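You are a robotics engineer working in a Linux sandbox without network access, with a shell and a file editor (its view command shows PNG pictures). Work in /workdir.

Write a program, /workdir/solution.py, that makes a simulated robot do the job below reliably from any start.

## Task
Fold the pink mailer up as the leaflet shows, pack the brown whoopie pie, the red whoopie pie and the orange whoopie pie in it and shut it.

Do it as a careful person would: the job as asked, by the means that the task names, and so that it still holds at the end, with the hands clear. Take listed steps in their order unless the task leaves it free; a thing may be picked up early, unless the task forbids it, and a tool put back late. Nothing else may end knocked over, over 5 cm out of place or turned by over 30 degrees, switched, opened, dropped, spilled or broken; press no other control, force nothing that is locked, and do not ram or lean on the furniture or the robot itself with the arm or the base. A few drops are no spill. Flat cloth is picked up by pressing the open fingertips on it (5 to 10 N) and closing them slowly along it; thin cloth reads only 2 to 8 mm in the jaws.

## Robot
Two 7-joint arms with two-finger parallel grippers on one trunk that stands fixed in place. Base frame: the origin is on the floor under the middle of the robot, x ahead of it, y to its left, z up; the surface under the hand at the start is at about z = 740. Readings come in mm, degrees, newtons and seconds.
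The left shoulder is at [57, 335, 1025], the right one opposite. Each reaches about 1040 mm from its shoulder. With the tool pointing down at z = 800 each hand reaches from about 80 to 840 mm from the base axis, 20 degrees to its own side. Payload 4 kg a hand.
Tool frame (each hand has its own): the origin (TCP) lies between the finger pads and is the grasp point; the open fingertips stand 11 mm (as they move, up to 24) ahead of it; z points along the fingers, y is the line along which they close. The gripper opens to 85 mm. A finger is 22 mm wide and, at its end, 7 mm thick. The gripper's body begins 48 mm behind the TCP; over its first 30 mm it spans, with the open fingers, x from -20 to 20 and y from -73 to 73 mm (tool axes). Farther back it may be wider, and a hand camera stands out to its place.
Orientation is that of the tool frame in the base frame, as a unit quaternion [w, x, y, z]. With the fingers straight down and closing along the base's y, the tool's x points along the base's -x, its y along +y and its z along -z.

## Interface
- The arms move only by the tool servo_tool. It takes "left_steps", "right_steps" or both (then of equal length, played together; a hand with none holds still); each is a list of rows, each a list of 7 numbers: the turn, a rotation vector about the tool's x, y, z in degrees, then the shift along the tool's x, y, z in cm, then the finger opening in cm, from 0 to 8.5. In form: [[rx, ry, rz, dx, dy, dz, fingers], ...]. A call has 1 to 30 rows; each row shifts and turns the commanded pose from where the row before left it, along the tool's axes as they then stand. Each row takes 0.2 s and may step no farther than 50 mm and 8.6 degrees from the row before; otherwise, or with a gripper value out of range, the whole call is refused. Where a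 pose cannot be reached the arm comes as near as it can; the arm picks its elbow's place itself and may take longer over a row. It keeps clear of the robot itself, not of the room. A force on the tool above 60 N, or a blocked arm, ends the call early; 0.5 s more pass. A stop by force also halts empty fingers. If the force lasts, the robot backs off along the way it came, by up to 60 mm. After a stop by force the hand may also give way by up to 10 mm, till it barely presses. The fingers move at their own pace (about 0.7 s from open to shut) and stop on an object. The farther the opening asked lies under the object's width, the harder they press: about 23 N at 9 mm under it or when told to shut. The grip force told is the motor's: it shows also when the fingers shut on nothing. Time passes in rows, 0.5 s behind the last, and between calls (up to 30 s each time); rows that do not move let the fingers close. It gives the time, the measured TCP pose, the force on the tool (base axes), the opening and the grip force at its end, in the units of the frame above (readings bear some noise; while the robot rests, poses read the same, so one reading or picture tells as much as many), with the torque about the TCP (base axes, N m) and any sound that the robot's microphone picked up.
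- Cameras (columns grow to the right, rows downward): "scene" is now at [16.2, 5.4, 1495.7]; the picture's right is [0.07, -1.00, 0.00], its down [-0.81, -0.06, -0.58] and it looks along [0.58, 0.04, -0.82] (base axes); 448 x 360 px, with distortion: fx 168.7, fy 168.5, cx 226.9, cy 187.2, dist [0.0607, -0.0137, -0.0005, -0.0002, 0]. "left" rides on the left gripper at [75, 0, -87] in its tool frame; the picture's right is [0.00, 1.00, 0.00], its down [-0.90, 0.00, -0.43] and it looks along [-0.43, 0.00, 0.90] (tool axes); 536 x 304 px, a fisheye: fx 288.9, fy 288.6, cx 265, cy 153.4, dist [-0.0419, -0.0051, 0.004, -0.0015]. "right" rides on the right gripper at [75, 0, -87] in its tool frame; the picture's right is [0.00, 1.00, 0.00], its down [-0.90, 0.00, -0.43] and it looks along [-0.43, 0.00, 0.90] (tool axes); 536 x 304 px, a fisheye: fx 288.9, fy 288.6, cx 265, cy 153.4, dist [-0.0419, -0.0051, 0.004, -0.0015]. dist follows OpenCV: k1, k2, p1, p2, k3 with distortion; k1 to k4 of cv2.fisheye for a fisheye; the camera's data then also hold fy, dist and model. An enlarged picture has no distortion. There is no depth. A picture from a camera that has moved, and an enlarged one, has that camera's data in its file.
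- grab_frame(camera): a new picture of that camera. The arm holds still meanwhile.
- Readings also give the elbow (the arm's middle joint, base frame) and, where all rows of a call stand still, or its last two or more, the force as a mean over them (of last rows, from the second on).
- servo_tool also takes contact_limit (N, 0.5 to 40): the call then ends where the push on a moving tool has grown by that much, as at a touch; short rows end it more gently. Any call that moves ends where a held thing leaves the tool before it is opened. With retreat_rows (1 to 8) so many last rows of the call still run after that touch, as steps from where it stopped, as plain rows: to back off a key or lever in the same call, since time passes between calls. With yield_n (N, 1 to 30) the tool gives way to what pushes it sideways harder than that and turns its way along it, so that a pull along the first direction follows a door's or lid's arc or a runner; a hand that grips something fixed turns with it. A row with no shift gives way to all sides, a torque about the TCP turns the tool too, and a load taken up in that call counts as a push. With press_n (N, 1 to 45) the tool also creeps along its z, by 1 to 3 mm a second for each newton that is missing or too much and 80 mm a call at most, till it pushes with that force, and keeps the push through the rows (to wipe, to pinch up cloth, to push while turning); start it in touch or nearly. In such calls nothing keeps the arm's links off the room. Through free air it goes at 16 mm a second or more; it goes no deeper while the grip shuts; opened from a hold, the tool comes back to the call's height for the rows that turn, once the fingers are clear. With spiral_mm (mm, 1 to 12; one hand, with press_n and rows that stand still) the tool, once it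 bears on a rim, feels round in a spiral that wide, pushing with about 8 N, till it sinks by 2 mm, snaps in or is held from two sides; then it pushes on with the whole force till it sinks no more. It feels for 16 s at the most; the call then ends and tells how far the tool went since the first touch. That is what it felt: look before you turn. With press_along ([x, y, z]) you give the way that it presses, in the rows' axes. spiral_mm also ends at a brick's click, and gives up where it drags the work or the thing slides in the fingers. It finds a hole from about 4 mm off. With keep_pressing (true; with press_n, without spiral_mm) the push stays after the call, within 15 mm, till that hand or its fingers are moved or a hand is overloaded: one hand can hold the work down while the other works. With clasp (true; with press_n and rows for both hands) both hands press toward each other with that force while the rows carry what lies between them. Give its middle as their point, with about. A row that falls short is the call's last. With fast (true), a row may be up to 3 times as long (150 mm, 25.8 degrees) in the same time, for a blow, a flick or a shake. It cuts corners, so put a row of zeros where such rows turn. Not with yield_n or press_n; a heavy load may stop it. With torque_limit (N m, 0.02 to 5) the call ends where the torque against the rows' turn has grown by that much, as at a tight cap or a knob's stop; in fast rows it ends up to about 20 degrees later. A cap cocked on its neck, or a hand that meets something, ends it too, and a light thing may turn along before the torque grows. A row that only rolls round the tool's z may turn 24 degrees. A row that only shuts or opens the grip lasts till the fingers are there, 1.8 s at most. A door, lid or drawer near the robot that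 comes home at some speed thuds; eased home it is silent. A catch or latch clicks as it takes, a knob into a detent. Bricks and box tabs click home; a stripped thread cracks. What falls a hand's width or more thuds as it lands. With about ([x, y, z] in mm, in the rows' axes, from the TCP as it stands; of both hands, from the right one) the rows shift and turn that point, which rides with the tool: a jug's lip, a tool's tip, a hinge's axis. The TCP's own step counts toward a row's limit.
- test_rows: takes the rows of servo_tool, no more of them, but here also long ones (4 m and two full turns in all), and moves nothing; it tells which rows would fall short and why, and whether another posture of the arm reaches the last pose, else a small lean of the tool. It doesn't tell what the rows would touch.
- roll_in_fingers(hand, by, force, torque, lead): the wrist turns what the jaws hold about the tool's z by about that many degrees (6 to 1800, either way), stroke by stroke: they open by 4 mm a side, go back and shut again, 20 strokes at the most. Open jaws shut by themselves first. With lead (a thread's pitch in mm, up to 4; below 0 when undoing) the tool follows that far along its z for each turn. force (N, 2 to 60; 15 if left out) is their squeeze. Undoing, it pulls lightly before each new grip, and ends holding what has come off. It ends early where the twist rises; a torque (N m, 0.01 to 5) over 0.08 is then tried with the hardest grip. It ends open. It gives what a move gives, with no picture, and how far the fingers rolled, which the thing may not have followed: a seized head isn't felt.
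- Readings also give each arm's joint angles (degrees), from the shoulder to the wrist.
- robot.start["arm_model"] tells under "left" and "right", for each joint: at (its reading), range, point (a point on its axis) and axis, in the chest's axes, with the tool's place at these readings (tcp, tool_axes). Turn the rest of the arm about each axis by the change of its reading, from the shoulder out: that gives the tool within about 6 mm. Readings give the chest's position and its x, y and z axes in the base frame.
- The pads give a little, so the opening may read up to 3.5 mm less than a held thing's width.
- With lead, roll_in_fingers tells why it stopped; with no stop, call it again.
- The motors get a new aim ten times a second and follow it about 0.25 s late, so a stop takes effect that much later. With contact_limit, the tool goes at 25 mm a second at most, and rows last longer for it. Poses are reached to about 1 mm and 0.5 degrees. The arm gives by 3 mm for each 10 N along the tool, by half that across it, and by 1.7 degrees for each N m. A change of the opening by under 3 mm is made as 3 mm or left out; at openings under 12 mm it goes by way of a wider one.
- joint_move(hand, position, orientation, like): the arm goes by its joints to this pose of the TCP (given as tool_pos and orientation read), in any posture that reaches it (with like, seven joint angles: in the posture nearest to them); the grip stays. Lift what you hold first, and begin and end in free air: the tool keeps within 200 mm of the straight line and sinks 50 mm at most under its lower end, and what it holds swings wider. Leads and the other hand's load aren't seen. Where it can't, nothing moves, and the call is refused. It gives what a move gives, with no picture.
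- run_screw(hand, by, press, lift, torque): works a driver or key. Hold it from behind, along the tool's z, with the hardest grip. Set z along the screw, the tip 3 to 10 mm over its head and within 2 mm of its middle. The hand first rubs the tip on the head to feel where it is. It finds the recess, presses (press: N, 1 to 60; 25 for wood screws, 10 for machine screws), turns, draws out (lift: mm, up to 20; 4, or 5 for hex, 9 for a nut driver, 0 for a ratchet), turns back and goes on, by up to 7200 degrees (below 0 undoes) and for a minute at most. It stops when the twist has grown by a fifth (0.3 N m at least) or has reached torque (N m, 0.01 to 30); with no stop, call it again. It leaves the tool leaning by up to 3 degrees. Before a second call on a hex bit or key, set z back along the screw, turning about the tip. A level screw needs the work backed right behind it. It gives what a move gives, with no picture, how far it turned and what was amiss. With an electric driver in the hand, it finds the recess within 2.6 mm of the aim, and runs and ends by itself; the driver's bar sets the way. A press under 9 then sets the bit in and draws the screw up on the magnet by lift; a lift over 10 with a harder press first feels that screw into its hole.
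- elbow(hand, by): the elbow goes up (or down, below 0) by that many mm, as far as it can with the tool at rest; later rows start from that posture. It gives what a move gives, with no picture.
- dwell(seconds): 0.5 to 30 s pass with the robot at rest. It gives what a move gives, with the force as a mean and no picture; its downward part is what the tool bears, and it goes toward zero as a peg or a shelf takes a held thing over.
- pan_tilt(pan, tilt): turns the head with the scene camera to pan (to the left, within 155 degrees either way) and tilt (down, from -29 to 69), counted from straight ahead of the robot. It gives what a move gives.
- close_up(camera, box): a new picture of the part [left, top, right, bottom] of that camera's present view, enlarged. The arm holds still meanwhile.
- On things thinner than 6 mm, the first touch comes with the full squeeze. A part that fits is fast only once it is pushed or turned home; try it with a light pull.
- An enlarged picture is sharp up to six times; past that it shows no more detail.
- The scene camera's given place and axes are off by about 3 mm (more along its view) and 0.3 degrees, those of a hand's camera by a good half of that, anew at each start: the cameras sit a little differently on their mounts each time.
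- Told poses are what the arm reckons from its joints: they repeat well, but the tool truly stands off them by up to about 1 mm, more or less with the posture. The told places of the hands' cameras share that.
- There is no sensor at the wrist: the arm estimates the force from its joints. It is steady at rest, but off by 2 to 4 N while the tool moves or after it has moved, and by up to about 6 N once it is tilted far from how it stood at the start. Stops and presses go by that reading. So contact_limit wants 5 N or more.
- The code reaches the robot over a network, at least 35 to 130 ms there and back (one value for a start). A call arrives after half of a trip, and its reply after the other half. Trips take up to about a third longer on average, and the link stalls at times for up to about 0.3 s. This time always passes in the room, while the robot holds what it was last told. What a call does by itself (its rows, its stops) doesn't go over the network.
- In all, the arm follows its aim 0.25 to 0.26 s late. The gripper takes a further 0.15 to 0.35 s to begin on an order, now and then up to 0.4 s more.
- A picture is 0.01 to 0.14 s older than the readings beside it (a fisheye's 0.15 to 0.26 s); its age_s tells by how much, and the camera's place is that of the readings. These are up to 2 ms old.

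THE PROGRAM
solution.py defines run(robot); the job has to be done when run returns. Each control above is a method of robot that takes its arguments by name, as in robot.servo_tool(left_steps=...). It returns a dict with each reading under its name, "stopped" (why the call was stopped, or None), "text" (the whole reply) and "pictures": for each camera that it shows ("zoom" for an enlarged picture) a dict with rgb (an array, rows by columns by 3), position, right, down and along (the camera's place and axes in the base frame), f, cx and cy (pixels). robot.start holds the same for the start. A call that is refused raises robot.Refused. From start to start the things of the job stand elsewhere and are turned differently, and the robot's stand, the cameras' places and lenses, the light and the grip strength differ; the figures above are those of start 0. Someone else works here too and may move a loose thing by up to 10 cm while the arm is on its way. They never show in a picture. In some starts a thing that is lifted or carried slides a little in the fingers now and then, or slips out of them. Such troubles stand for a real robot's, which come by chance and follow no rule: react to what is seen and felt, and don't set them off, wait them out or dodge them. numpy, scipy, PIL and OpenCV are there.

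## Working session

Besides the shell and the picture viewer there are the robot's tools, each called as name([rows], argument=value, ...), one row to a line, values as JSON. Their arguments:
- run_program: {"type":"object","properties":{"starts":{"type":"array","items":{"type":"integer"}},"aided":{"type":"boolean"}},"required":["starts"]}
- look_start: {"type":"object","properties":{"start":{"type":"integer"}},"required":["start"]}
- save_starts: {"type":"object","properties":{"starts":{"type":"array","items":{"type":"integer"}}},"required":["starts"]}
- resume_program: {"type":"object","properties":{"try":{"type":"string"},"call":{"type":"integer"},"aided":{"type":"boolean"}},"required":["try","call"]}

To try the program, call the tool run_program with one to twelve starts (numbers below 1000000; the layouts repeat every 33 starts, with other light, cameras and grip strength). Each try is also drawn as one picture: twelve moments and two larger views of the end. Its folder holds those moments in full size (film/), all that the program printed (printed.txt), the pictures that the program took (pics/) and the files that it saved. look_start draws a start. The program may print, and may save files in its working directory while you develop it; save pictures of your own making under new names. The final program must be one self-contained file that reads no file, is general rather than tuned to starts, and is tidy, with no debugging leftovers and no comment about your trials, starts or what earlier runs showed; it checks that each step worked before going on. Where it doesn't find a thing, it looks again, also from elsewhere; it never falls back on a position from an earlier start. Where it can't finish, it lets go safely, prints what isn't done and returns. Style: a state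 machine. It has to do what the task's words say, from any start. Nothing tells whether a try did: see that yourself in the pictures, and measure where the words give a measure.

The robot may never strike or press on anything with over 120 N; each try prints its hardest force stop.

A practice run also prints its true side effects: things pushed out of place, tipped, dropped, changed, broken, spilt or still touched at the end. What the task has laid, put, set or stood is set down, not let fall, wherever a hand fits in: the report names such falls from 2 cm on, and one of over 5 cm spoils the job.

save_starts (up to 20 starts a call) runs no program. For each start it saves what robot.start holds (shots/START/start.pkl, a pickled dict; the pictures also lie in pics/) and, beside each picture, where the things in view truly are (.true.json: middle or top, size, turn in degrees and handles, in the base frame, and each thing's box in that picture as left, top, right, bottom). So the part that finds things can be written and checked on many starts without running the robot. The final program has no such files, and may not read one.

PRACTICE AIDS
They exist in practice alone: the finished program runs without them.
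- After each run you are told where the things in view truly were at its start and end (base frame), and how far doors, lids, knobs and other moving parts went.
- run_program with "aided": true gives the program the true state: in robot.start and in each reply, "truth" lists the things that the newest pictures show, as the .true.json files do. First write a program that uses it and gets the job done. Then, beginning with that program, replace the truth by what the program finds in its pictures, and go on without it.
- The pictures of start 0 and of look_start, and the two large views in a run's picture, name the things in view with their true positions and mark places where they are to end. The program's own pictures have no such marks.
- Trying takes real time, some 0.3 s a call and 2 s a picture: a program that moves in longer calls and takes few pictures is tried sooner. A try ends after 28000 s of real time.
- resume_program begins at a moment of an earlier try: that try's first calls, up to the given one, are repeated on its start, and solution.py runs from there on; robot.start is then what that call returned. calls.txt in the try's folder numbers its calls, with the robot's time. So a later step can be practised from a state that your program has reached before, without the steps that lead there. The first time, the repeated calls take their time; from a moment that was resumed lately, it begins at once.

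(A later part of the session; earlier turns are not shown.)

run_program(starts=[198,199,200,201,202,203,204,205,216,217,218,219])

```text
start 198: the program ran to its end; ended at 818 s after 459 calls; force stops 0; side effects: none; picture: runs/106_start198/film.png
truly, at the start (base frame, mm): pink mailer middle [477.0, -134.0, 741.0], turned -120.0 degrees; brown whoopie pie middle [563.0, 235.0, 766.0], turned -23.0 degrees; pink mailer inside top [480.0, -136.0, 743.0], turned -120.0 degrees; red whoopie pie middle [646.0, 220.0, 766.0], turned -10.0 degrees; orange whoopie pie middle [729.0, 206.0, 766.0], turned 4.0 degrees; pink mailer back wall middle [547.0, -174.0, 741.0], turned to -0.0 degrees (shut 90.0, open 0.0); pink mailer lid middle [615.0, -213.0, 741.0], turned to -0.0 degrees (shut 90.0, open 0.0); pink mailer left back ear middle [606.0, -67.0, 741.0], turned to 0.0 degrees (shut 90.0, open 0.0); pink mailer right back ear middle [485.0, -280.0, 741.0], turned to 0.0 degrees (shut 90.0, open 0.0); pink mailer front wall middle [407.0, -94.0, 741.0], turned to 0.0 degrees (shut 90.0, open 0.0); pink mailer left outer wall middle [542.0, -19.0, 741.0], turned to -0.0 degrees (shut 90.0, open 0.0); pink mailer right outer wall middle [411.0, -249.0, 741.0], turned to -0.0 degrees (shut 90.0, open 0.0); pink mailer left lid wing middle [672.0, -115.0, 741.0], turned to 0.0 degrees (shut 90.0, open 0.0); pink mailer right lid wing middle [559.0, -312.0, 741.0], turned to 0.0 degrees (shut 90.0, open 0.0); pink mailer left wall top middle [559.0, 9.0, 741.0], turned to -0.0 degrees (shut 90.0, open 0.0); berry cream round middle [630.0, 334.0, 750.0], turned 74.0 degrees
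truly, at the end (base frame, mm): pink mailer middle [502.0, -182.0, 741.0], turned -96.0 degrees; pink mailer inside top [506.0, -183.0, 743.0], turned -96.0 degrees; pink mailer right wall top middle [492.0, -282.0, 799.0], turned to 90.8 degrees (shut 90.0, open 0.0); pink mailer right front ear middle [463.0, -279.0, 769.0], turned to 89.4 degrees (shut 90.0, open 0.0); pink mailer right outer wall middle [492.0, -285.0, 771.0], turned to 89.5 degrees (shut 90.0, open 0.0); pink mailer right lid wing middle [494.0, -273.0, 777.0], turned to 92.6 degrees (shut 90.0, open 0.0); pink mailer right inner wall middle [492.0, -278.0, 771.0], turned to 88.5 degrees (shut 90.0, open 0.0); pink mailer lid middle [502.0, -182.0, 798.0], turned to 91.2 degrees (shut 90.0, open 0.0); pink mailer front wall middle [450.0, -177.0, 770.0], turned to 89.5 degrees (shut 90.0, open 0.0); pink mailer tuck flap middle [453.0, -178.0, 770.0], turned to 88.4 degrees (shut 90.0, open 0.0); pink mailer back wall middle [552.0, -187.0, 771.0], turned to 90.9 degrees (shut 90.0, open 0.0); berry cream round middle [630.0, 334.0, 750.0], turned 74.0 degrees; vanilla cream round middle [654.0, 414.0, 750.0], turned 74.0 degrees; pink mailer left wall top middle [511.0, -83.0, 800.0], turned to 86.6 degrees (shut 90.0, open 0.0); pink mailer left lid wing middle [512.0, -91.0, 777.0], turned to 91.7 degrees (shut 90.0, open 0.0); pink mailer left front ear middle [482.0, -80.0, 769.0], turned to 89.4 degrees (shut 90.0, open 0.0)
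truly, parts that move: pink mailer back wall turns from 90 (shut) to 0 (open) degrees: -0 at the start, -0.3 to 159.1 on the way, 90.9 at the end; pink mailer lid turns from 90 (shut) to 0 (open) degrees: -0 at the start, -47.1 to 91.2 on the way, 91.2 at the end; pink mailer left back ear turns from 90 (shut) to 0 (open) degrees: 0 at the start, -72.3 to 146.8 on the way, 89.4 at the end; pink mailer right back ear turns from 90 (shut) to 0 (open) degrees: 0 at the start, -72.3 to 148 on the way, 89.4 at the end; pink mailer front wall turns from 90 (shut) to 0 (open) degrees: 0 at the start, -2.6 to 158 on the way, 89.5 at the end; pink mailer left outer wall turns from 90 (shut) to 0 (open) degrees: -0 at the start, -0 to 90.4 on the way, 89.5 at the end; pink mailer right outer wall turns from 90 (shut) to 0 (open) degrees: -0 at the start, -0 to 90.4 on the way, 89.5 at the end; pink mailer left lid wing turns from 90 (shut) to 0 (open) degrees: 0 at the start, 0 to 154.6 on the way, 91.7 at the end
The mailer is folded up, packed and shut.

start 199: the program ran to its end; ended at 839 s after 466 calls; force stops 0; side effects: none; picture: runs/106_start199/film.png
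truly, at the start (base frame, mm): pink mailer middle [478.0, -78.0, 741.0], turned -103.0 degrees; brown whoopie pie middle [677.0, 277.0, 766.0], turned -99.0 degrees; pink mailer inside top [482.0, -79.0, 743.0], turned -103.0 degrees; red whoopie pie middle [685.0, 194.0, 766.0], turned -85.0 degrees; orange whoopie pie middle [693.0, 110.0, 766.0], turned -71.0 degrees; serving board middle [685.0, 194.0, 745.0], turned -85.0 degrees; berry cream round middle [671.0, 428.0, 750.0], turned 90.0 degrees; pink mailer left inner wall middle [522.0, 113.0, 741.0], turned to -0.0 degrees (shut 90.0, open 0.0); pink mailer left wall top middle [515.0, 82.0, 741.0], turned to -0.0 degrees (shut 90.0, open 0.0); vanilla cream round middle [754.0, 428.0, 750.0], turned 90.0 degrees; pink mailer left outer wall middle [508.0, 51.0, 741.0], turned to -0.0 degrees (shut 90.0, open 0.0); pink mailer right outer wall middle [449.0, -208.0, 741.0], turned to -0.0 degrees (shut 90.0, open 0.0); vanilla cream round middle [672.0, 512.0, 750.0], turned 90.0 degrees; pink mailer right front ear middle [374.0, -180.0, 741.0], turned to -0.0 degrees (shut 90.0, open 0.0); pink mailer right wall top middle [441.0, -239.0, 741.0], turned to -0.0 degrees (shut 90.0, open 0.0); pink mailer front wall middle [400.0, -60.0, 741.0], turned to 0.0 degrees (shut 90.0, open 0.0)
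truly, at the end (base frame, mm): pink mailer middle [502.0, -183.0, 741.0], turned -96.0 degrees; pink mailer inside top [506.0, -184.0, 743.0], turned -96.0 degrees; pink mailer right wall top middle [491.0, -283.0, 799.0], turned to 92.6 degrees (shut 90.0, open 0.0); pink mailer right front ear middle [462.0, -279.0, 769.0], turned to 89.4 degrees (shut 90.0, open 0.0); pink mailer right outer wall middle [490.0, -286.0, 771.0], turned to 89.5 degrees (shut 90.0, open 0.0); pink mailer right lid wing middle [493.0, -273.0, 776.0], turned to 94.0 degrees (shut 90.0, open 0.0); pink mailer right inner wall middle [491.0, -279.0, 771.0], turned to 86.7 degrees (shut 90.0, open 0.0); pink mailer lid middle [502.0, -183.0, 797.0], turned to 91.5 degrees (shut 90.0, open 0.0); pink mailer front wall middle [450.0, -177.0, 770.0], turned to 89.3 degrees (shut 90.0, open 0.0); pink mailer tuck flap middle [453.0, -178.0, 769.0], turned to 88.0 degrees (shut 90.0, open 0.0); pink mailer back wall middle [552.0, -189.0, 771.0], turned to 91.1 degrees (shut 90.0, open 0.0); berry cream round middle [671.0, 428.0, 750.0], turned 90.0 degrees; vanilla cream round middle [672.0, 512.0, 750.0], turned 90.0 degrees; pink mailer left wall top middle [513.0, -84.0, 800.0], turned to 90.4 degrees (shut 90.0, open 0.0); pink mailer left lid wing middle [513.0, -93.0, 776.0], turned to 93.6 degrees (shut 90.0, open 0.0); pink mailer left front ear middle [484.0, -80.0, 769.0], turned to 89.4 degrees (shut 90.0, open 0.0)
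truly, parts that move: pink mailer left inner wall turns from 90 (shut) to 0 (open) degrees: -0 at the start, -0 to 99.3 on the way, 88.9 at the end; pink mailer left wall top turns from 90 (shut) to 0 (open) degrees: -0 at the start, -0 to 98.6 on the way, 90.4 at the end; pink mailer left outer wall turns from 90 (shut) to 0 (open) degrees: -0 at the start, -0 to 90.4 on the way, 89.5 at the end; pink mailer right outer wall turns from 90 (shut) to 0 (open) degrees: -0 at the start, -0 to 90.4 on the way, 89.5 at the end; pink mailer right front ear turns from 90 (shut) to 0 (open) degrees: -0 at the start, -68.2 to 148.8 on the way, 89.4 at the end; pink mailer right wall top turns from 90 (shut) to 0 (open) degrees: -0 at the start, -0 to 98.8 on the way, 92.6 at the end; pink mailer front wall turns from 90 (shut) to 0 (open) degrees: 0 at the start, -2.6 to 157.8 on the way, 89.3 at the end; pink mailer right back ear turns from 90 (shut) to 0 (open) degrees: 0 at the start, -72.7 to 146.6 on the way, 89.5 at the end
The mailer is folded up, packed and shut.

start 200: the program ran to its end; ended at 893 s after 507 calls; force stops 0; side effects: none; picture: runs/106_start200/film.png
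truly, at the start (base frame, mm): pink mailer middle [618.0, -220.0, 742.0], turned -162.0 degrees; brown whoopie pie middle [562.0, 164.0, 766.0], turned -124.0 degrees; pink mailer inside top [619.0, -224.0, 743.0], turned -162.0 degrees; red whoopie pie middle [533.0, 85.0, 766.0], turned -110.0 degrees; orange whoopie pie middle [505.0, 6.0, 766.0], turned -96.0 degrees; pink mailer right outer wall middle [491.0, -260.0, 742.0], turned to 0.0 degrees (shut 90.0, open 0.0); pink mailer right front ear middle [477.0, -182.0, 742.0], turned to -0.0 degrees (shut 90.0, open 0.0); pink mailer right wall top middle [461.0, -270.0, 742.0], turned to -0.0 degrees (shut 90.0, open 0.0); pink mailer right inner wall middle [431.0, -280.0, 742.0], turned to -0.0 degrees (shut 90.0, open 0.0); pink mailer right back ear middle [525.0, -333.0, 742.0], turned to -0.0 degrees (shut 90.0, open 0.0); pink mailer front wall middle [593.0, -144.0, 742.0], turned to -0.0 degrees (shut 90.0, open 0.0); pink mailer back wall middle [642.0, -297.0, 742.0], turned to -0.0 degrees (shut 90.0, open 0.0); pink mailer right lid wing middle [558.0, -407.0, 742.0], turned to -0.0 degrees (shut 90.0, open 0.0); pink mailer lid middle [666.0, -372.0, 742.0], turned to -0.0 degrees (shut 90.0, open 0.0); pink mailer left front ear middle [710.0, -108.0, 742.0], turned to -0.0 degrees (shut 90.0, open 0.0); pink mailer left outer wall middle [744.0, -180.0, 742.0], turned to 0.0 degrees (shut 90.0, open 0.0)
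truly, at the end (base frame, mm): pink mailer middle [510.0, -272.0, 741.0], turned -95.0 degrees; pink mailer inside top [514.0, -272.0, 743.0], turned -95.0 degrees; pink mailer right wall top middle [501.0, -372.0, 800.0], turned to 87.6 degrees (shut 90.0, open 0.0); pink mailer right lid wing middle [503.0, -363.0, 776.0], turned to 91.9 degrees (shut 90.0, open 0.0); pink mailer right outer wall middle [500.0, -375.0, 771.0], turned to 89.5 degrees (shut 90.0, open 0.0); pink mailer right inner wall middle [501.0, -368.0, 772.0], turned to 91.7 degrees (shut 90.0, open 0.0); pink mailer lid middle [510.0, -272.0, 798.0], turned to 91.4 degrees (shut 90.0, open 0.0); pink mailer front wall middle [458.0, -267.0, 770.0], turned to 89.6 degrees (shut 90.0, open 0.0); pink mailer tuck flap middle [461.0, -268.0, 770.0], turned to 88.1 degrees (shut 90.0, open 0.0); pink mailer back wall middle [560.0, -277.0, 771.0], turned to 90.8 degrees (shut 90.0, open 0.0); pink mailer left wall top middle [519.0, -172.0, 800.0], turned to 86.4 degrees (shut 90.0, open 0.0); pink mailer left lid wing middle [519.0, -181.0, 776.0], turned to 92.6 degrees (shut 90.0, open 0.0); pink mailer left front ear middle [489.0, -170.0, 769.0], turned to 89.4 degrees (shut 90.0, open 0.0); pink mailer left inner wall middle [518.0, -176.0, 772.0], turned to 92.9 degrees (shut 90.0, open 0.0); pink mailer left outer wall middle [519.0, -169.0, 771.0], turned to 89.5 degrees (shut 90.0, open 0.0); vanilla cream round middle [671.0, 412.0, 750.0], turned 90.0 degrees
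truly, parts that move: pink mailer right outer wall turns from 90 (shut) to 0 (open) degrees: 0 at the start, 0 to 90.4 on the way, 89.5 at the end; pink mailer right front ear turns from 90 (shut) to 0 (open) degrees: -0 at the start, -69.1 to 147.1 on the way, 89.4 at the end; pink mailer right wall top turns from 90 (shut) to 0 (open) degrees: -0 at the start, -0 to 99.5 on the way, 87.6 at the end; pink mailer right inner wall turns from 90 (shut) to 0 (open) degrees: -0 at the start, -0 to 110.5 on the way, 91.7 at the end; pink mailer right back ear turns from 90 (shut) to 0 (open) degrees: -0 at the start, -72.7 to 147.6 on the way, 89.4 at the end; pink mailer front wall turns from 90 (shut) to 0 (open) degrees: -0 at the start, -2.4 to 158.1 on the way, 89.6 at the end; pink mailer back wall turns from 90 (shut) to 0 (open) degrees: -0 at the start, -0.6 to 159.3 on the way, 90.8 at the end; pink mailer right lid wing turns from 90 (shut) to 0 (open) degrees: -0 at the start, -0 to 155.4 on the way, 91.9 at the end
Could not press the lid shut: the crease of the lid panel rests at 82 degrees
The mailer is folded up, packed and shut.

start 201: the program ran to its end; ended at 800 s after 466 calls; force stops 0; side effects: none; picture: runs/106_start201/film.png
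truly, at the start (base frame, mm): pink mailer middle [462.0, -62.0, 741.0], turned -93.0 degrees; brown whoopie pie middle [711.0, 137.0, 766.0], turned 81.0 degrees; pink mailer inside top [466.0, -63.0, 743.0], turned -93.0 degrees; red whoopie pie middle [704.0, 221.0, 766.0], turned 95.0 degrees; orange whoopie pie middle [698.0, 305.0, 766.0], turned 109.0 degrees; pink mailer right back ear middle [533.0, -189.0, 741.0], turned to 0.0 degrees (shut 90.0, open 0.0); pink mailer back wall middle [542.0, -67.0, 741.0], turned to -0.0 degrees (shut 90.0, open 0.0); pink mailer right outer wall middle [454.0, -195.0, 741.0], turned to -0.0 degrees (shut 90.0, open 0.0); pink mailer right lid wing middle [614.0, -185.0, 741.0], turned to 0.0 degrees (shut 90.0, open 0.0); pink mailer right wall top middle [452.0, -227.0, 741.0], turned to -0.0 degrees (shut 90.0, open 0.0); pink mailer lid middle [621.0, -72.0, 741.0], turned to -0.0 degrees (shut 90.0, open 0.0); pink mailer right inner wall middle [450.0, -258.0, 741.0], turned to -0.0 degrees (shut 90.0, open 0.0); pink mailer right front ear middle [375.0, -180.0, 741.0], turned to -0.0 degrees (shut 90.0, open 0.0); pink mailer front wall middle [381.0, -58.0, 741.0], turned to 0.0 degrees (shut 90.0, open 0.0); pink mailer tuck flap middle [696.0, -76.0, 741.0], turned to -0.0 degrees (shut 90.0, open 0.0); pink mailer left back ear middle [548.0, 55.0, 741.0], turned to 0.0 degrees (shut 90.0, open 0.0)
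truly, at the end (base frame, mm): pink mailer middle [514.0, -174.0, 741.0], turned -90.0 degrees; pink mailer inside top [518.0, -174.0, 743.0], turned -90.0 degrees; pink mailer right wall top middle [514.0, -274.0, 799.0], turned to 91.9 degrees (shut 90.0, open 0.0); pink mailer right outer wall middle [514.0, -277.0, 771.0], turned to 89.5 degrees (shut 90.0, open 0.0); pink mailer right lid wing middle [515.0, -264.0, 777.0], turned to 93.7 degrees (shut 90.0, open 0.0); pink mailer right inner wall middle [514.0, -270.0, 771.0], turned to 87.4 degrees (shut 90.0, open 0.0); pink mailer front wall middle [462.0, -174.0, 770.0], turned to 89.5 degrees (shut 90.0, open 0.0); pink mailer tuck flap middle [465.0, -174.0, 770.0], turned to 88.3 degrees (shut 90.0, open 0.0); pink mailer lid middle [515.0, -174.0, 798.0], turned to 91.2 degrees (shut 90.0, open 0.0); pink mailer back wall middle [565.0, -174.0, 771.0], turned to 90.9 degrees (shut 90.0, open 0.0); berry cream round middle [670.0, 478.0, 750.0], turned 90.0 degrees; pink mailer left wall top middle [514.0, -74.0, 800.0], turned to 88.2 degrees (shut 90.0, open 0.0); vanilla cream round middle [671.0, 562.0, 750.0], turned 90.0 degrees
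truly, parts that move: pink mailer right back ear turns from 90 (shut) to 0 (open) degrees: 0 at the start, -72.2 to 147.2 on the way, 89.4 at the end; pink mailer back wall turns from 90 (shut) to 0 (open) degrees: -0 at the start, -0.6 to 159.1 on the way, 90.9 at the end; pink mailer right outer wall turns from 90 (shut) to 0 (open) degrees: -0 at the start, -0 to 90.4 on the way, 89.5 at the end; pink mailer right lid wing turns from 90 (shut) to 0 (open) degrees: 0 at the start, 0 to 158.4 on the way, 93.7 at the end; pink mailer right wall top turns from 90 (shut) to 0 (open) degrees: -0 at the start, -0 to 99.3 on the way, 91.9 at the end; pink mailer lid turns from 90 (shut) to 0 (open) degrees: -0 at the start, -47.5 to 91.2 on the way, 91.2 at the end; pink mailer right inner wall turns from 90 (shut) to 0 (open) degrees: -0 at the start, -0.2 to 98.9 on the way, 87.4 at the end; pink mailer right front ear turns from 90 (shut) to 0 (open) degrees: -0 at the start, -68.5 to 148.3 on the way, 89.4 at the end
The mailer is folded up, packed and shut.

start 202: the program ran to its end; ended at 798 s after 462 calls; force stops 0; side effects: none; picture: runs/106_start202/film.png
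truly, at the start (base frame, mm): pink mailer middle [575.0, -121.0, 742.0], turned -96.0 degrees; brown whoopie pie middle [496.0, 225.0, 766.0], turned -40.0 degrees; pink mailer inside top [579.0, -122.0, 743.0], turned -96.0 degrees; red whoopie pie middle [572.0, 188.0, 766.0], turned -26.0 degrees; orange whoopie pie middle [647.0, 151.0, 766.0], turned -12.0 degrees; pink mailer right front ear middle [483.0, -234.0, 742.0], turned to -0.0 degrees (shut 90.0, open 0.0); pink mailer right outer wall middle [561.0, -253.0, 742.0], turned to 0.0 degrees (shut 90.0, open 0.0); pink mailer right wall top middle [557.0, -285.0, 742.0], turned to -0.0 degrees (shut 90.0, open 0.0); pink mailer front wall middle [495.0, -113.0, 742.0], turned to -0.0 degrees (shut 90.0, open 0.0); pink mailer right inner wall middle [554.0, -316.0, 742.0], turned to -0.0 degrees (shut 90.0, open 0.0); pink mailer right back ear middle [640.0, -251.0, 742.0], turned to -0.0 degrees (shut 90.0, open 0.0); pink mailer back wall middle [655.0, -130.0, 742.0], turned to -0.0 degrees (shut 90.0, open 0.0); serving board middle [572.0, 188.0, 745.0], turned -26.0 degrees; pink mailer left front ear middle [509.0, 9.0, 742.0], turned to -0.0 degrees (shut 90.0, open 0.0); pink mailer right lid wing middle [722.0, -250.0, 742.0], turned to -0.0 degrees (shut 90.0, open 0.0); pink mailer left outer wall middle [589.0, 11.0, 742.0], turned to 0.0 degrees (shut 90.0, open 0.0)
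truly, at the end (base frame, mm): pink mailer middle [506.0, -176.0, 741.0], turned -93.0 degrees; pink mailer inside top [510.0, -176.0, 743.0], turned -93.0 degrees; pink mailer right wall top middle [501.0, -276.0, 799.0], turned to 93.8 degrees (shut 90.0, open 0.0); pink mailer right outer wall middle [501.0, -280.0, 771.0], turned to 89.5 degrees (shut 90.0, open 0.0); pink mailer right lid wing middle [503.0, -267.0, 776.0], turned to 92.9 degrees (shut 90.0, open 0.0); pink mailer right inner wall middle [501.0, -273.0, 771.0], turned to 85.5 degrees (shut 90.0, open 0.0); pink mailer lid middle [507.0, -176.0, 797.0], turned to 91.5 degrees (shut 90.0, open 0.0); pink mailer front wall middle [455.0, -173.0, 770.0], turned to 89.5 degrees (shut 90.0, open 0.0); pink mailer tuck flap middle [458.0, -174.0, 770.0], turned to 88.0 degrees (shut 90.0, open 0.0); pink mailer back wall middle [557.0, -179.0, 771.0], turned to 91.0 degrees (shut 90.0, open 0.0); serving board middle [572.0, 188.0, 745.0], turned -26.0 degrees; pink mailer left wall top middle [512.0, -76.0, 800.0], turned to 86.4 degrees (shut 90.0, open 0.0); pink mailer left lid wing middle [512.0, -85.0, 776.0], turned to 92.3 degrees (shut 90.0, open 0.0)
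truly, parts that move: pink mailer right front ear turns from 90 (shut) to 0 (open) degrees: -0 at the start, -68.3 to 149.2 on the way, 89.4 at the end; pink mailer right outer wall turns from 90 (shut) to 0 (open) degrees: 0 at the start, 0 to 90.4 on the way, 89.5 at the end; pink mailer right wall top turns from 90 (shut) to 0 (open) degrees: -0 at the start, -0 to 99.4 on the way, 93.8 at the end; pink mailer front wall turns from 90 (shut) to 0 (open) degrees: -0 at the start, -2.5 to 157.9 on the way, 89.5 at the end; pink mailer right inner wall turns from 90 (shut) to 0 (open) degrees: -0 at the start, -0 to 109.1 on the way, 85.5 at the end; pink mailer right back ear turns from 90 (shut) to 0 (open) degrees: -0 at the start, -71.7 to 146.5 on the way, 89.5 at the end; pink mailer back wall turns from 90 (shut) to 0 (open) degrees: -0 at the start, -0.4 to 158.9 on the way, 91 at the end; pink mailer left front ear turns from 90 (shut) to 0 (open) degrees: -0 at the start, -68.3 to 146.6 on the way, 89.4 at the end
The mailer is folded up, packed and shut.

start 203: the program ran to its end; ended at 863 s after 481 calls; force stops 0; side effects: none; picture: runs/106_start203/film.png
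truly, at the start (base frame, mm): pink mailer middle [632.0, -124.0, 742.0], turned 175.0 degrees; brown whoopie pie middle [661.0, 219.0, 766.0], turned -132.0 degrees; pink mailer inside top [631.0, -128.0, 743.0], turned 175.0 degrees; red whoopie pie middle [621.0, 145.0, 766.0], turned -118.0 degrees; orange whoopie pie middle [581.0, 71.0, 766.0], turned -104.0 degrees; pink mailer right back ear middle [503.0, -193.0, 742.0], turned to -0.0 degrees (shut 90.0, open 0.0); pink mailer right lid wing middle [506.0, -274.0, 742.0], turned to 0.0 degrees (shut 90.0, open 0.0); pink mailer right outer wall middle [500.0, -113.0, 742.0], turned to -0.0 degrees (shut 90.0, open 0.0); pink mailer right wall top middle [467.0, -111.0, 742.0], turned to -0.0 degrees (shut 90.0, open 0.0); pink mailer right inner wall middle [436.0, -108.0, 742.0], turned to -0.0 degrees (shut 90.0, open 0.0); pink mailer back wall middle [625.0, -205.0, 742.0], turned to -0.0 degrees (shut 90.0, open 0.0); pink mailer lid middle [619.0, -283.0, 742.0], turned to -0.0 degrees (shut 90.0, open 0.0); pink mailer right front ear middle [516.0, -35.0, 742.0], turned to -0.0 degrees (shut 90.0, open 0.0); pink mailer tuck flap middle [612.0, -358.0, 742.0], turned to 0.0 degrees (shut 90.0, open 0.0); serving board middle [621.0, 145.0, 745.0], turned -118.0 degrees; pink mailer front wall middle [638.0, -44.0, 742.0], turned to -0.0 degrees (shut 90.0, open 0.0)
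truly, at the end (base frame, mm): pink mailer middle [540.0, -209.0, 741.0], turned -96.0 degrees; pink mailer inside top [544.0, -209.0, 743.0], turned -96.0 degrees; pink mailer right wall top middle [530.0, -308.0, 800.0], turned to 87.2 degrees (shut 90.0, open 0.0); pink mailer right outer wall middle [530.0, -312.0, 771.0], turned to 89.5 degrees (shut 90.0, open 0.0); pink mailer right lid wing middle [533.0, -299.0, 777.0], turned to 93.4 degrees (shut 90.0, open 0.0); pink mailer right inner wall middle [531.0, -305.0, 772.0], turned to 92.0 degrees (shut 90.0, open 0.0); pink mailer front wall middle [489.0, -204.0, 770.0], turned to 89.6 degrees (shut 90.0, open 0.0); pink mailer tuck flap middle [492.0, -204.0, 770.0], turned to 88.2 degrees (shut 90.0, open 0.0); pink mailer lid middle [541.0, -209.0, 798.0], turned to 91.3 degrees (shut 90.0, open 0.0); pink mailer back wall middle [591.0, -214.0, 771.0], turned to 90.8 degrees (shut 90.0, open 0.0); pink mailer left wall top middle [550.0, -109.0, 800.0], turned to 81.1 degrees (shut 90.0, open 0.0); pink mailer left lid wing middle [551.0, -119.0, 777.0], turned to 94.8 degrees (shut 90.0, open 0.0); pink mailer left front ear middle [521.0, -106.0, 769.0], turned to 89.4 degrees (shut 90.0, open 0.0); pink mailer left inner wall middle [550.0, -113.0, 772.0], turned to 98.1 degrees (shut 90.0, open 0.0)
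truly, parts that move: pink mailer right back ear turns from 90 (shut) to 0 (open) degrees: -0 at the start, -71.9 to 146.1 on the way, 89.4 at the end; pink mailer right lid wing turns from 90 (shut) to 0 (open) degrees: 0 at the start, 0 to 157.6 on the way, 93.4 at the end; pink mailer right outer wall turns from 90 (shut) to 0 (open) degrees: -0 at the start, -0 to 90.4 on the way, 89.5 at the end; pink mailer right wall top turns from 90 (shut) to 0 (open) degrees: -0 at the start, -0 to 99.3 on the way, 87.2 at the end; pink mailer right inner wall turns from 90 (shut) to 0 (open) degrees: -0 at the start, -0.2 to 109.1 on the way, 92 at the end; pink mailer back wall turns from 90 (shut) to 0 (open) degrees: -0 at the start, -0.5 to 159 on the way, 90.8 at the end; pink mailer lid turns from 90 (shut) to 0 (open) degrees: -0 at the start, -47.4 to 91.3 on the way, 91.3 at the end; pink mailer right front ear turns from 90 (shut) to 0 (open) degrees: -0 at the start, -68.2 to 149.5 on the way, 89.4 at the end
The mailer is folded up, packed and shut.

start 204: the program ran to its end; ended at 838 s after 496 calls; force stops 0; side effects: none; picture: runs/106_start204/film.png
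truly, at the start (base frame, mm): pink mailer middle [507.0, -260.0, 742.0], turned 113.0 degrees; brown whoopie pie middle [700.0, 186.0, 766.0], turned -130.0 degrees; pink mailer inside top [504.0, -261.0, 743.0], turned 113.0 degrees; red whoopie pie middle [663.0, 111.0, 766.0], turned -116.0 degrees; orange whoopie pie middle [626.0, 35.0, 766.0], turned -102.0 degrees; pink mailer back wall middle [433.0, -292.0, 742.0], turned to -0.1 degrees (shut 90.0, open 0.0); pink mailer front wall middle [581.0, -228.0, 742.0], turned to -0.0 degrees (shut 90.0, open 0.0); pink mailer right outer wall middle [455.0, -138.0, 742.0], turned to 0.0 degrees (shut 90.0, open 0.0); pink mailer right back ear middle [386.0, -179.0, 742.0], turned to -0.0 degrees (shut 90.0, open 0.0); pink mailer lid middle [361.0, -323.0, 742.0], turned to -0.1 degrees (shut 90.0, open 0.0); pink mailer right front ear middle [531.0, -116.0, 742.0], turned to 0.0 degrees (shut 90.0, open 0.0); pink mailer right wall top middle [442.0, -109.0, 742.0], turned to -0.0 degrees (shut 90.0, open 0.0); pink mailer left outer wall middle [560.0, -381.0, 742.0], turned to -0.1 degrees (shut 90.0, open 0.0); pink mailer left back ear middle [484.0, -404.0, 742.0], turned to 0.0 degrees (shut 90.0, open 0.0); pink mailer right lid wing middle [316.0, -220.0, 742.0], turned to -0.0 degrees (shut 90.0, open 0.0); pink mailer left front ear middle [629.0, -341.0, 742.0], turned to -0.0 degrees (shut 90.0, open 0.0)
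truly, at the end (base frame, mm): pink mailer middle [505.0, -245.0, 741.0], turned -95.0 degrees; pink mailer inside top [508.0, -245.0, 743.0], turned -95.0 degrees; pink mailer right wall top middle [495.0, -344.0, 799.0], turned to 93.9 degrees (shut 90.0, open 0.0); pink mailer right lid wing middle [497.0, -335.0, 777.0], turned to 93.5 degrees (shut 90.0, open 0.0); pink mailer right outer wall middle [495.0, -348.0, 771.0], turned to 89.5 degrees (shut 90.0, open 0.0); pink mailer right inner wall middle [496.0, -341.0, 771.0], turned to 85.4 degrees (shut 90.0, open 0.0); pink mailer lid middle [505.0, -245.0, 798.0], turned to 91.2 degrees (shut 90.0, open 0.0); pink mailer front wall middle [453.0, -240.0, 770.0], turned to 89.6 degrees (shut 90.0, open 0.0); pink mailer tuck flap middle [456.0, -240.0, 770.0], turned to 88.3 degrees (shut 90.0, open 0.0); pink mailer back wall middle [555.0, -249.0, 771.0], turned to 90.8 degrees (shut 90.0, open 0.0); pink mailer left wall top middle [514.0, -145.0, 800.0], turned to 82.9 degrees (shut 90.0, open 0.0); pink mailer left lid wing middle [514.0, -154.0, 777.0], turned to 92.6 degrees (shut 90.0, open 0.0); pink mailer left front ear middle [484.0, -142.0, 769.0], turned to 89.4 degrees (shut 90.0, open 0.0); pink mailer left inner wall middle [513.0, -149.0, 772.0], turned to 96.3 degrees (shut 90.0, open 0.0); pink mailer left outer wall middle [514.0, -142.0, 771.0], turned to 89.6 degrees (shut 90.0, open 0.0); vanilla cream round middle [671.0, 412.0, 750.0], turned 90.0 degrees
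truly, parts that move: pink mailer back wall turns from 90 (shut) to 0 (open) degrees: -0.1 at the start, -0.3 to 159.3 on the way, 90.8 at the end; pink mailer front wall turns from 90 (shut) to 0 (open) degrees: -0 at the start, -2.9 to 157.9 on the way, 89.6 at the end; pink mailer right outer wall turns from 90 (shut) to 0 (open) degrees: 0 at the start, 0 to 90.4 on the way, 89.5 at the end; pink mailer right back ear turns from 90 (shut) to 0 (open) degrees: -0 at the start, -72.7 to 148.5 on the way, 89.5 at the end; pink mailer lid turns from 90 (shut) to 0 (open) degrees: -0.1 at the start, -47.2 to 91.2 on the way, 91.2 at the end; pink mailer right front ear turns from 90 (shut) to 0 (open) degrees: 0 at the start, -68.4 to 148.9 on the way, 89.4 at the end; pink mailer right wall top turns from 90 (shut) to 0 (open) degrees: -0 at the start, -0 to 99.4 on the way, 93.9 at the end; pink mailer left outer wall turns from 90 (shut) to 0 (open) degrees: -0.1 at the start, -0.1 to 90.4 on the way, 89.6 at the end
The mailer is folded up, packed and shut.

start 205: the program ran to its end; ended at 827 s after 488 calls; force stops 0; side effects: none; picture: runs/106_start205/film.png
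truly, at the start (base frame, mm): pink mailer middle [498.0, -91.0, 742.0], turned -53.0 degrees; brown whoopie pie middle [430.0, 139.0, 769.0], turned 6.0 degrees; pink mailer inside top [501.0, -88.0, 743.0], turned -53.0 degrees; red whoopie pie middle [509.0, 168.0, 768.0], turned 21.0 degrees; orange whoopie pie middle [587.0, 198.0, 767.0], turned 35.0 degrees; serving board middle [509.0, 168.0, 747.0], turned 21.0 degrees; pink mailer front wall middle [434.0, -139.0, 742.0], turned to -0.0 degrees (shut 90.0, open 0.0); pink mailer right front ear middle [508.0, -236.0, 742.0], turned to -0.0 degrees (shut 90.0, open 0.0); pink mailer left front ear middle [362.0, -40.0, 742.0], turned to -0.0 degrees (shut 90.0, open 0.0); pink mailer left lid wing middle [559.0, 95.0, 742.0], turned to 0.0 degrees (shut 90.0, open 0.0); pink mailer right outer wall middle [577.0, -197.0, 742.0], turned to 0.0 degrees (shut 90.0, open 0.0); pink mailer left outer wall middle [419.0, 15.0, 742.0], turned to -0.0 degrees (shut 90.0, open 0.0); pink mailer back wall middle [563.0, -43.0, 742.0], turned to 0.1 degrees (shut 90.0, open 0.0); pink mailer left back ear middle [488.0, 55.0, 742.0], turned to 0.0 degrees (shut 90.0, open 0.0); pink mailer right wall top middle [597.0, -223.0, 742.0], turned to -0.0 degrees (shut 90.0, open 0.0); pink mailer left wall top middle [400.0, 41.0, 742.0], turned to -0.1 degrees (shut 90.0, open 0.0)
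truly, at the end (base frame, mm): pink mailer middle [505.0, -173.0, 741.0], turned -95.0 degrees; pink mailer inside top [509.0, -173.0, 743.0], turned -95.0 degrees; pink mailer right wall top middle [497.0, -273.0, 799.0], turned to 93.6 degrees (shut 90.0, open 0.0); pink mailer right outer wall middle [497.0, -276.0, 771.0], turned to 89.5 degrees (shut 90.0, open 0.0); pink mailer right lid wing middle [499.0, -263.0, 777.0], turned to 94.4 degrees (shut 90.0, open 0.0); pink mailer right inner wall middle [498.0, -269.0, 771.0], turned to 85.7 degrees (shut 90.0, open 0.0); pink mailer lid middle [506.0, -173.0, 798.0], turned to 91.4 degrees (shut 90.0, open 0.0); pink mailer front wall middle [454.0, -169.0, 770.0], turned to 89.6 degrees (shut 90.0, open 0.0); pink mailer tuck flap middle [457.0, -169.0, 770.0], turned to 88.2 degrees (shut 90.0, open 0.0); pink mailer back wall middle [556.0, -177.0, 771.0], turned to 90.8 degrees (shut 90.0, open 0.0); serving board middle [512.0, 163.0, 745.0], turned 23.0 degrees; berry cream round middle [670.0, 378.0, 750.0], turned 90.0 degrees; vanilla cream round middle [671.0, 462.0, 750.0], turned 90.0 degrees; pink mailer left wall top middle [513.0, -73.0, 800.0], turned to 86.7 degrees (shut 90.0, open 0.0); pink mailer left lid wing middle [514.0, -82.0, 777.0], turned to 92.8 degrees (shut 90.0, open 0.0)
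truly, parts that move: pink mailer front wall turns from 90 (shut) to 0 (open) degrees: -0 at the start, -2.5 to 156.6 on the way, 89.6 at the end; pink mailer right front ear turns from 90 (shut) to 0 (open) degrees: -0 at the start, -64 to 149 on the way, 89.4 at the end; pink mailer left front ear turns from 90 (shut) to 0 (open) degrees: -0 at the start, -64 to 147.7 on the way, 89.4 at the end; pink mailer left lid wing turns from 90 (shut) to 0 (open) degrees: 0 at the start, 0 to 156.6 on the way, 92.8 at the end; pink mailer right outer wall turns from 90 (shut) to 0 (open) degrees: 0 at the start, 0 to 90.4 on the way, 89.5 at the end; pink mailer left outer wall turns from 90 (shut) to 0 (open) degrees: -0 at the start, -0 to 90.4 on the way, 89.5 at the end; pink mailer back wall turns from 90 (shut) to 0 (open) degrees: 0.1 at the start, -0.4 to 159.4 on the way, 90.8 at the end; pink mailer left back ear turns from 90 (shut) to 0 (open) degrees: 0 at the start, -73.1 to 148.2 on the way, 89.4 at the end
The mailer is folded up, packed and shut.

start 216: the program ran to its end; ended at 853 s after 472 calls; force stops 0; side effects: none; picture: runs/106_start216/film.png
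truly, at the start (base frame, mm): pink mailer middle [574.0, -105.0, 742.0], turned -84.0 degrees; brown whoopie pie middle [844.0, 196.0, 766.0], turned 170.0 degrees; pink mailer inside top [578.0, -105.0, 743.0], turned -84.0 degrees; red whoopie pie middle [760.0, 190.0, 766.0], turned -176.0 degrees; orange whoopie pie middle [677.0, 184.0, 766.0], turned -162.0 degrees; pink mailer front wall middle [494.0, -114.0, 742.0], turned to -0.0 degrees (shut 90.0, open 0.0); pink mailer right front ear middle [509.0, -236.0, 742.0], turned to -0.0 degrees (shut 90.0, open 0.0); pink mailer right outer wall middle [589.0, -237.0, 742.0], turned to 0.0 degrees (shut 90.0, open 0.0); pink mailer right wall top middle [592.0, -269.0, 742.0], turned to -0.0 degrees (shut 90.0, open 0.0); pink mailer right inner wall middle [596.0, -300.0, 742.0], turned to -0.0 degrees (shut 90.0, open 0.0); pink mailer left inner wall middle [552.0, 90.0, 742.0], turned to -0.0 degrees (shut 90.0, open 0.0); pink mailer back wall middle [654.0, -96.0, 742.0], turned to -0.0 degrees (shut 90.0, open 0.0); pink mailer right back ear middle [666.0, -218.0, 742.0], turned to -0.0 degrees (shut 90.0, open 0.0); pink mailer left front ear middle [482.0, 8.0, 742.0], turned to -0.0 degrees (shut 90.0, open 0.0); pink mailer left wall top middle [556.0, 59.0, 742.0], turned to -0.0 degrees (shut 90.0, open 0.0); pink mailer left outer wall middle [559.0, 27.0, 742.0], turned to 0.0 degrees (shut 90.0, open 0.0)
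truly, at the end (base frame, mm): pink mailer middle [527.0, -181.0, 741.0], turned -95.0 degrees; pink mailer inside top [531.0, -182.0, 743.0], turned -95.0 degrees; pink mailer right wall top middle [518.0, -281.0, 799.0], turned to 91.0 degrees (shut 90.0, open 0.0); pink mailer right outer wall middle [517.0, -285.0, 771.0], turned to 89.5 degrees (shut 90.0, open 0.0); pink mailer right lid wing middle [520.0, -272.0, 777.0], turned to 92.7 degrees (shut 90.0, open 0.0); pink mailer right inner wall middle [518.0, -277.0, 771.0], turned to 88.3 degrees (shut 90.0, open 0.0); pink mailer front wall middle [476.0, -177.0, 770.0], turned to 89.6 degrees (shut 90.0, open 0.0); pink mailer lid middle [528.0, -181.0, 798.0], turned to 90.9 degrees (shut 90.0, open 0.0); pink mailer tuck flap middle [479.0, -177.0, 771.0], turned to 88.7 degrees (shut 90.0, open 0.0); pink mailer back wall middle [578.0, -186.0, 771.0], turned to 90.8 degrees (shut 90.0, open 0.0); pink mailer left wall top middle [537.0, -82.0, 800.0], turned to 83.8 degrees (shut 90.0, open 0.0)
truly, parts that move: pink mailer front wall turns from 90 (shut) to 0 (open) degrees: -0 at the start, -2.5 to 158.1 on the way, 89.6 at the end; pink mailer right front ear turns from 90 (shut) to 0 (open) degrees: -0 at the start, -69 to 150.3 on the way, 89.4 at the end; pink mailer right outer wall turns from 90 (shut) to 0 (open) degrees: 0 at the start, 0 to 90.4 on the way, 89.5 at the end; pink mailer right wall top turns from 90 (shut) to 0 (open) degrees: -0 at the start, -0 to 99.2 on the way, 91 at the end; pink mailer right inner wall turns from 90 (shut) to 0 (open) degrees: -0 at the start, -0 to 109.5 on the way, 88.3 at the end; pink mailer left inner wall turns from 90 (shut) to 0 (open) degrees: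 -0 at the start, -0 to 108.9 on the way, 95.4 at the end; pink mailer back wall turns from 90 (shut) to 0 (open) degrees: -0 at the start, -0.4 to 158.8 on the way, 90.8 at the end; pink mailer right back ear turns from 90 (shut) to 0 (open) degrees: -0 at the start, -71.2 to 146.1 on the way, 89.4 at the end
Could not raise the front wall: a pose is out of reach
The mailer is folded up, packed and shut.

start 217: the program ran to its end; ended at 788 s after 444 calls; force stops 0; side effects: none; picture: runs/106_start217/film.png
truly, at the start (base frame, mm): pink mailer middle [475.0, -177.0, 741.0], turned -83.0 degrees; brown whoopie pie middle [543.0, 138.0, 766.0], turned -38.0 degrees; pink mailer inside top [479.0, -177.0, 743.0], turned -83.0 degrees; red whoopie pie middle [620.0, 104.0, 766.0], turned -24.0 degrees; orange whoopie pie middle [696.0, 69.0, 766.0], turned -10.0 degrees; pink mailer right outer wall middle [492.0, -309.0, 741.0], turned to -0.0 degrees (shut 90.0, open 0.0); pink mailer right back ear middle [569.0, -289.0, 741.0], turned to 0.0 degrees (shut 90.0, open 0.0); pink mailer right wall top middle [496.0, -341.0, 741.0], turned to -0.0 degrees (shut 90.0, open 0.0); pink mailer right front ear middle [412.0, -308.0, 741.0], turned to -0.0 degrees (shut 90.0, open 0.0); pink mailer back wall middle [555.0, -167.0, 741.0], turned to -0.0 degrees (shut 90.0, open 0.0); pink mailer front wall middle [396.0, -187.0, 741.0], turned to -0.0 degrees (shut 90.0, open 0.0); pink mailer right inner wall middle [499.0, -372.0, 741.0], turned to 0.0 degrees (shut 90.0, open 0.0); pink mailer right lid wing middle [648.0, -270.0, 741.0], turned to 0.0 degrees (shut 90.0, open 0.0); pink mailer lid middle [634.0, -158.0, 741.0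], turned to -0.0 degrees (shut 90.0, open 0.0); pink mailer left outer wall middle [459.0, -46.0, 741.0], turned to -0.0 degrees (shut 90.0, open 0.0); pink mailer left back ear middle [539.0, -46.0, 741.0], turned to 0.0 degrees (shut 90.0, open 0.0)
truly, at the end (base frame, mm): pink mailer middle [502.0, -210.0, 741.0], turned -92.0 degrees; pink mailer inside top [506.0, -210.0, 743.0], turned -92.0 degrees; pink mailer right wall top middle [498.0, -310.0, 799.0], turned to 94.3 degrees (shut 90.0, open 0.0); pink mailer right outer wall middle [498.0, -314.0, 771.0], turned to 89.5 degrees (shut 90.0, open 0.0); pink mailer right lid wing middle [500.0, -301.0, 776.0], turned to 93.0 degrees (shut 90.0, open 0.0); pink mailer right inner wall middle [498.0, -306.0, 771.0], turned to 84.9 degrees (shut 90.0, open 0.0); pink mailer lid middle [503.0, -210.0, 797.0], turned to 91.5 degrees (shut 90.0, open 0.0); pink mailer front wall middle [451.0, -208.0, 770.0], turned to 89.5 degrees (shut 90.0, open 0.0); pink mailer tuck flap middle [454.0, -208.0, 770.0], turned to 88.0 degrees (shut 90.0, open 0.0); pink mailer back wall middle [553.0, -212.0, 771.0], turned to 91.0 degrees (shut 90.0, open 0.0); pink mailer left wall top middle [506.0, -110.0, 800.0], turned to 83.7 degrees (shut 90.0, open 0.0); pink mailer left lid wing middle [507.0, -119.0, 776.0], turned to 92.4 degrees (shut 90.0, open 0.0); pink mailer left front ear middle [477.0, -109.0, 769.0], turned to 89.4 degrees (shut 90.0, open 0.0); pink mailer left inner wall middle [506.0, -114.0, 772.0], turned to 95.6 degrees (shut 90.0, open 0.0); pink mailer left outer wall middle [507.0, -107.0, 771.0], turned to 89.5 degrees (shut 90.0, open 0.0)
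truly, parts that move: pink mailer right outer wall turns from 90 (shut) to 0 (open) degrees: -0 at the start, -0 to 90.4 on the way, 89.5 at the end; pink mailer right back ear turns from 90 (shut) to 0 (open) degrees: 0 at the start, -72.5 to 146.4 on the way, 89.5 at the end; pink mailer right wall top turns from 90 (shut) to 0 (open) degrees: -0 at the start, -0 to 99.1 on the way, 94.3 at the end; pink mailer right front ear turns from 90 (shut) to 0 (open) degrees: -0 at the start, -63.7 to 148.3 on the way, 89.4 at the end; pink mailer back wall turns from 90 (shut) to 0 (open) degrees: -0 at the start, -0.3 to 159.2 on the way, 91 at the end; pink mailer front wall turns from 90 (shut) to 0 (open) degrees: -0 at the start, -2.4 to 156.4 on the way, 89.5 at the end; pink mailer right inner wall turns from 90 (shut) to 0 (open) degrees: 0 at the start, 0 to 109 on the way, 84.9 at the end; pink mailer right lid wing turns from 90 (shut) to 0 (open) degrees: 0 at the start, 0 to 156.6 on the way, 93 at the end
The mailer is folded up, packed and shut.

start 218: the program ran to its end; ended at 799 s after 450 calls; force stops 0; side effects: none; picture: runs/106_start218/film.png
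truly, at the start (base frame, mm): pink mailer middle [580.0, -266.0, 741.0], turned -87.0 degrees; brown whoopie pie middle [760.0, -9.0, 766.0], turned 114.0 degrees; pink mailer inside top [584.0, -266.0, 743.0], turned -87.0 degrees; red whoopie pie middle [707.0, 57.0, 766.0], turned 128.0 degrees; orange whoopie pie middle [655.0, 123.0, 766.0], turned 142.0 degrees; pink mailer right front ear middle [508.0, -393.0, 741.0], turned to -0.0 degrees (shut 90.0, open 0.0); pink mailer front wall middle [500.0, -270.0, 741.0], turned to 0.0 degrees (shut 90.0, open 0.0); pink mailer right outer wall middle [587.0, -399.0, 741.0], turned to -0.0 degrees (shut 90.0, open 0.0); pink mailer right wall top middle [589.0, -431.0, 741.0], turned to -0.0 degrees (shut 90.0, open 0.0); pink mailer right inner wall middle [590.0, -462.0, 741.0], turned to -0.0 degrees (shut 90.0, open 0.0); pink mailer right back ear middle [666.0, -384.0, 741.0], turned to 0.0 degrees (shut 90.0, open 0.0); pink mailer back wall middle [661.0, -262.0, 741.0], turned to -0.0 degrees (shut 90.0, open 0.0); pink mailer left front ear middle [495.0, -148.0, 741.0], turned to -0.0 degrees (shut 90.0, open 0.0); pink mailer left outer wall middle [573.0, -134.0, 741.0], turned to -0.0 degrees (shut 90.0, open 0.0); pink mailer right lid wing middle [746.0, -371.0, 741.0], turned to 0.0 degrees (shut 90.0, open 0.0); pink mailer lid middle [740.0, -258.0, 741.0], turned to -0.0 degrees (shut 90.0, open 0.0)
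truly, at the end (base frame, mm): pink mailer middle [508.0, -199.0, 741.0], turned -94.0 degrees; pink mailer inside top [512.0, -199.0, 743.0], turned -94.0 degrees; pink mailer right wall top middle [501.0, -298.0, 799.0], turned to 92.8 degrees (shut 90.0, open 0.0); pink mailer right outer wall middle [501.0, -302.0, 771.0], turned to 89.5 degrees (shut 90.0, open 0.0); pink mailer right lid wing middle [503.0, -289.0, 777.0], turned to 94.2 degrees (shut 90.0, open 0.0); pink mailer right inner wall middle [501.0, -295.0, 771.0], turned to 86.5 degrees (shut 90.0, open 0.0); pink mailer lid middle [509.0, -199.0, 798.0], turned to 91.0 degrees (shut 90.0, open 0.0); pink mailer front wall middle [456.0, -195.0, 770.0], turned to 89.5 degrees (shut 90.0, open 0.0); pink mailer tuck flap middle [459.0, -195.0, 771.0], turned to 88.5 degrees (shut 90.0, open 0.0); pink mailer back wall middle [559.0, -202.0, 771.0], turned to 90.9 degrees (shut 90.0, open 0.0); vanilla cream round middle [671.0, 412.0, 750.0], turned 90.0 degrees; pink mailer left wall top middle [515.0, -99.0, 800.0], turned to 86.0 degrees (shut 90.0, open 0.0); berry cream round middle [670.0, 328.0, 750.0], turned 90.0 degrees; pink mailer left lid wing middle [515.0, -108.0, 777.0], turned to 94.2 degrees (shut 90.0, open 0.0); pink mailer left front ear middle [486.0, -97.0, 769.0], turned to 89.4 degrees (shut 90.0, open 0.0); pink mailer left inner wall middle [515.0, -102.0, 772.0], turned to 93.3 degrees (shut 90.0, open 0.0)
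truly, parts that move: pink mailer right front ear turns from 90 (shut) to 0 (open) degrees: -0 at the start, -68.3 to 149.2 on the way, 89.4 at the end; pink mailer front wall turns from 90 (shut) to 0 (open) degrees: 0 at the start, -2.6 to 157.9 on the way, 89.5 at the end; pink mailer right outer wall turns from 90 (shut) to 0 (open) degrees: -0 at the start, -0 to 90.4 on the way, 89.5 at the end; pink mailer right wall top turns from 90 (shut) to 0 (open) degrees: -0 at the start, -0 to 99.4 on the way, 92.8 at the end; pink mailer right inner wall turns from 90 (shut) to 0 (open) degrees: -0 at the start, -0 to 108.4 on the way, 86.5 at the end; pink mailer right back ear turns from 90 (shut) to 0 (open) degrees: 0 at the start, -73.2 to 145.8 on the way, 89.4 at the end; pink mailer back wall turns from 90 (shut) to 0 (open) degrees: -0 at the start, -0.2 to 159.4 on the way, 90.9 at the end; pink mailer left front ear turns from 90 (shut) to 0 (open) degrees: -0 at the start, -68.3 to 147 on the way, 89.4 at the end
The mailer is folded up, packed and shut.

start 219: the program ran to its end; ended at 846 s after 472 calls; force stops 0; side effects: none; picture: runs/106_start219/film.png
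truly, at the start (base frame, mm): pink mailer middle [610.0, -155.0, 741.0], turned -87.0 degrees; brown whoopie pie middle [695.0, 242.0, 766.0], turned -26.0 degrees; pink mailer inside top [614.0, -154.0, 743.0], turned -87.0 degrees; red whoopie pie middle [777.0, 224.0, 766.0], turned -12.0 degrees; orange whoopie pie middle [859.0, 206.0, 766.0], turned 2.0 degrees; pink mailer right front ear middle [538.0, -281.0, 741.0], turned to -0.0 degrees (shut 90.0, open 0.0); pink mailer front wall middle [530.0, -159.0, 741.0], turned to 0.0 degrees (shut 90.0, open 0.0); pink mailer right outer wall middle [618.0, -287.0, 741.0], turned to -0.0 degrees (shut 90.0, open 0.0); pink mailer right wall top middle [619.0, -319.0, 741.0], turned to -0.0 degrees (shut 90.0, open 0.0); pink mailer right inner wall middle [621.0, -351.0, 741.0], turned to -0.0 degrees (shut 90.0, open 0.0); pink mailer left front ear middle [525.0, -37.0, 741.0], turned to -0.0 degrees (shut 90.0, open 0.0); pink mailer right back ear middle [696.0, -272.0, 741.0], turned to 0.0 degrees (shut 90.0, open 0.0); pink mailer back wall middle [691.0, -150.0, 741.0], turned to -0.0 degrees (shut 90.0, open 0.0); pink mailer left outer wall middle [603.0, -22.0, 741.0], turned to -0.0 degrees (shut 90.0, open 0.0); pink mailer left wall top middle [601.0, 10.0, 741.0], turned to -0.0 degrees (shut 90.0, open 0.0); pink mailer left back ear middle [683.0, -28.0, 741.0], turned to 0.0 degrees (shut 90.0, open 0.0)
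truly, at the end (base frame, mm): pink mailer middle [536.0, -174.0, 741.0], turned -94.0 degrees; pink mailer inside top [540.0, -175.0, 743.0], turned -94.0 degrees; pink mailer right wall top middle [529.0, -274.0, 799.0], turned to 94.3 degrees (shut 90.0, open 0.0); pink mailer right outer wall middle [529.0, -278.0, 771.0], turned to 89.5 degrees (shut 90.0, open 0.0); pink mailer right lid wing middle [531.0, -265.0, 776.0], turned to 93.6 degrees (shut 90.0, open 0.0); pink mailer right inner wall middle [530.0, -271.0, 771.0], turned to 85.0 degrees (shut 90.0, open 0.0); pink mailer front wall middle [484.0, -171.0, 770.0], turned to 89.6 degrees (shut 90.0, open 0.0); pink mailer tuck flap middle [487.0, -171.0, 770.0], turned to 88.0 degrees (shut 90.0, open 0.0); pink mailer lid middle [537.0, -174.0, 797.0], turned to 91.5 degrees (shut 90.0, open 0.0); pink mailer back wall middle [587.0, -178.0, 771.0], turned to 90.9 degrees (shut 90.0, open 0.0)
truly, parts that move: pink mailer right front ear turns from 90 (shut) to 0 (open) degrees: -0 at the start, -65.7 to 147.9 on the way, 89.4 at the end; pink mailer front wall turns from 90 (shut) to 0 (open) degrees: 0 at the start, -2.3 to 157.1 on the way, 89.6 at the end; pink mailer right outer wall turns from 90 (shut) to 0 (open) degrees: -0 at the start, -0 to 90.4 on the way, 89.5 at the end; pink mailer right wall top turns from 90 (shut) to 0 (open) degrees: -0 at the start, -0 to 99 on the way, 94.3 at the end; pink mailer right inner wall turns from 90 (shut) to 0 (open) degrees: -0 at the start, -0 to 108.2 on the way, 85 at the end; pink mailer left front ear turns from 90 (shut) to 0 (open) degrees: -0 at the start, -65.7 to 147.5 on the way, 89.4 at the end; pink mailer right back ear turns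 from 90 (shut) to 0 (open) degrees: 0 at the start, -70.5 to 149.5 on the way, 89.5 at the end; pink mailer back wall turns from 90 (shut) to 0 (open) degrees: -0 at the start, -0.1 to 158.6 on the way, 90.9 at the end
Could not pack the red pie: the pie is not in the fingers
The mailer is folded up, packed and shut.
```

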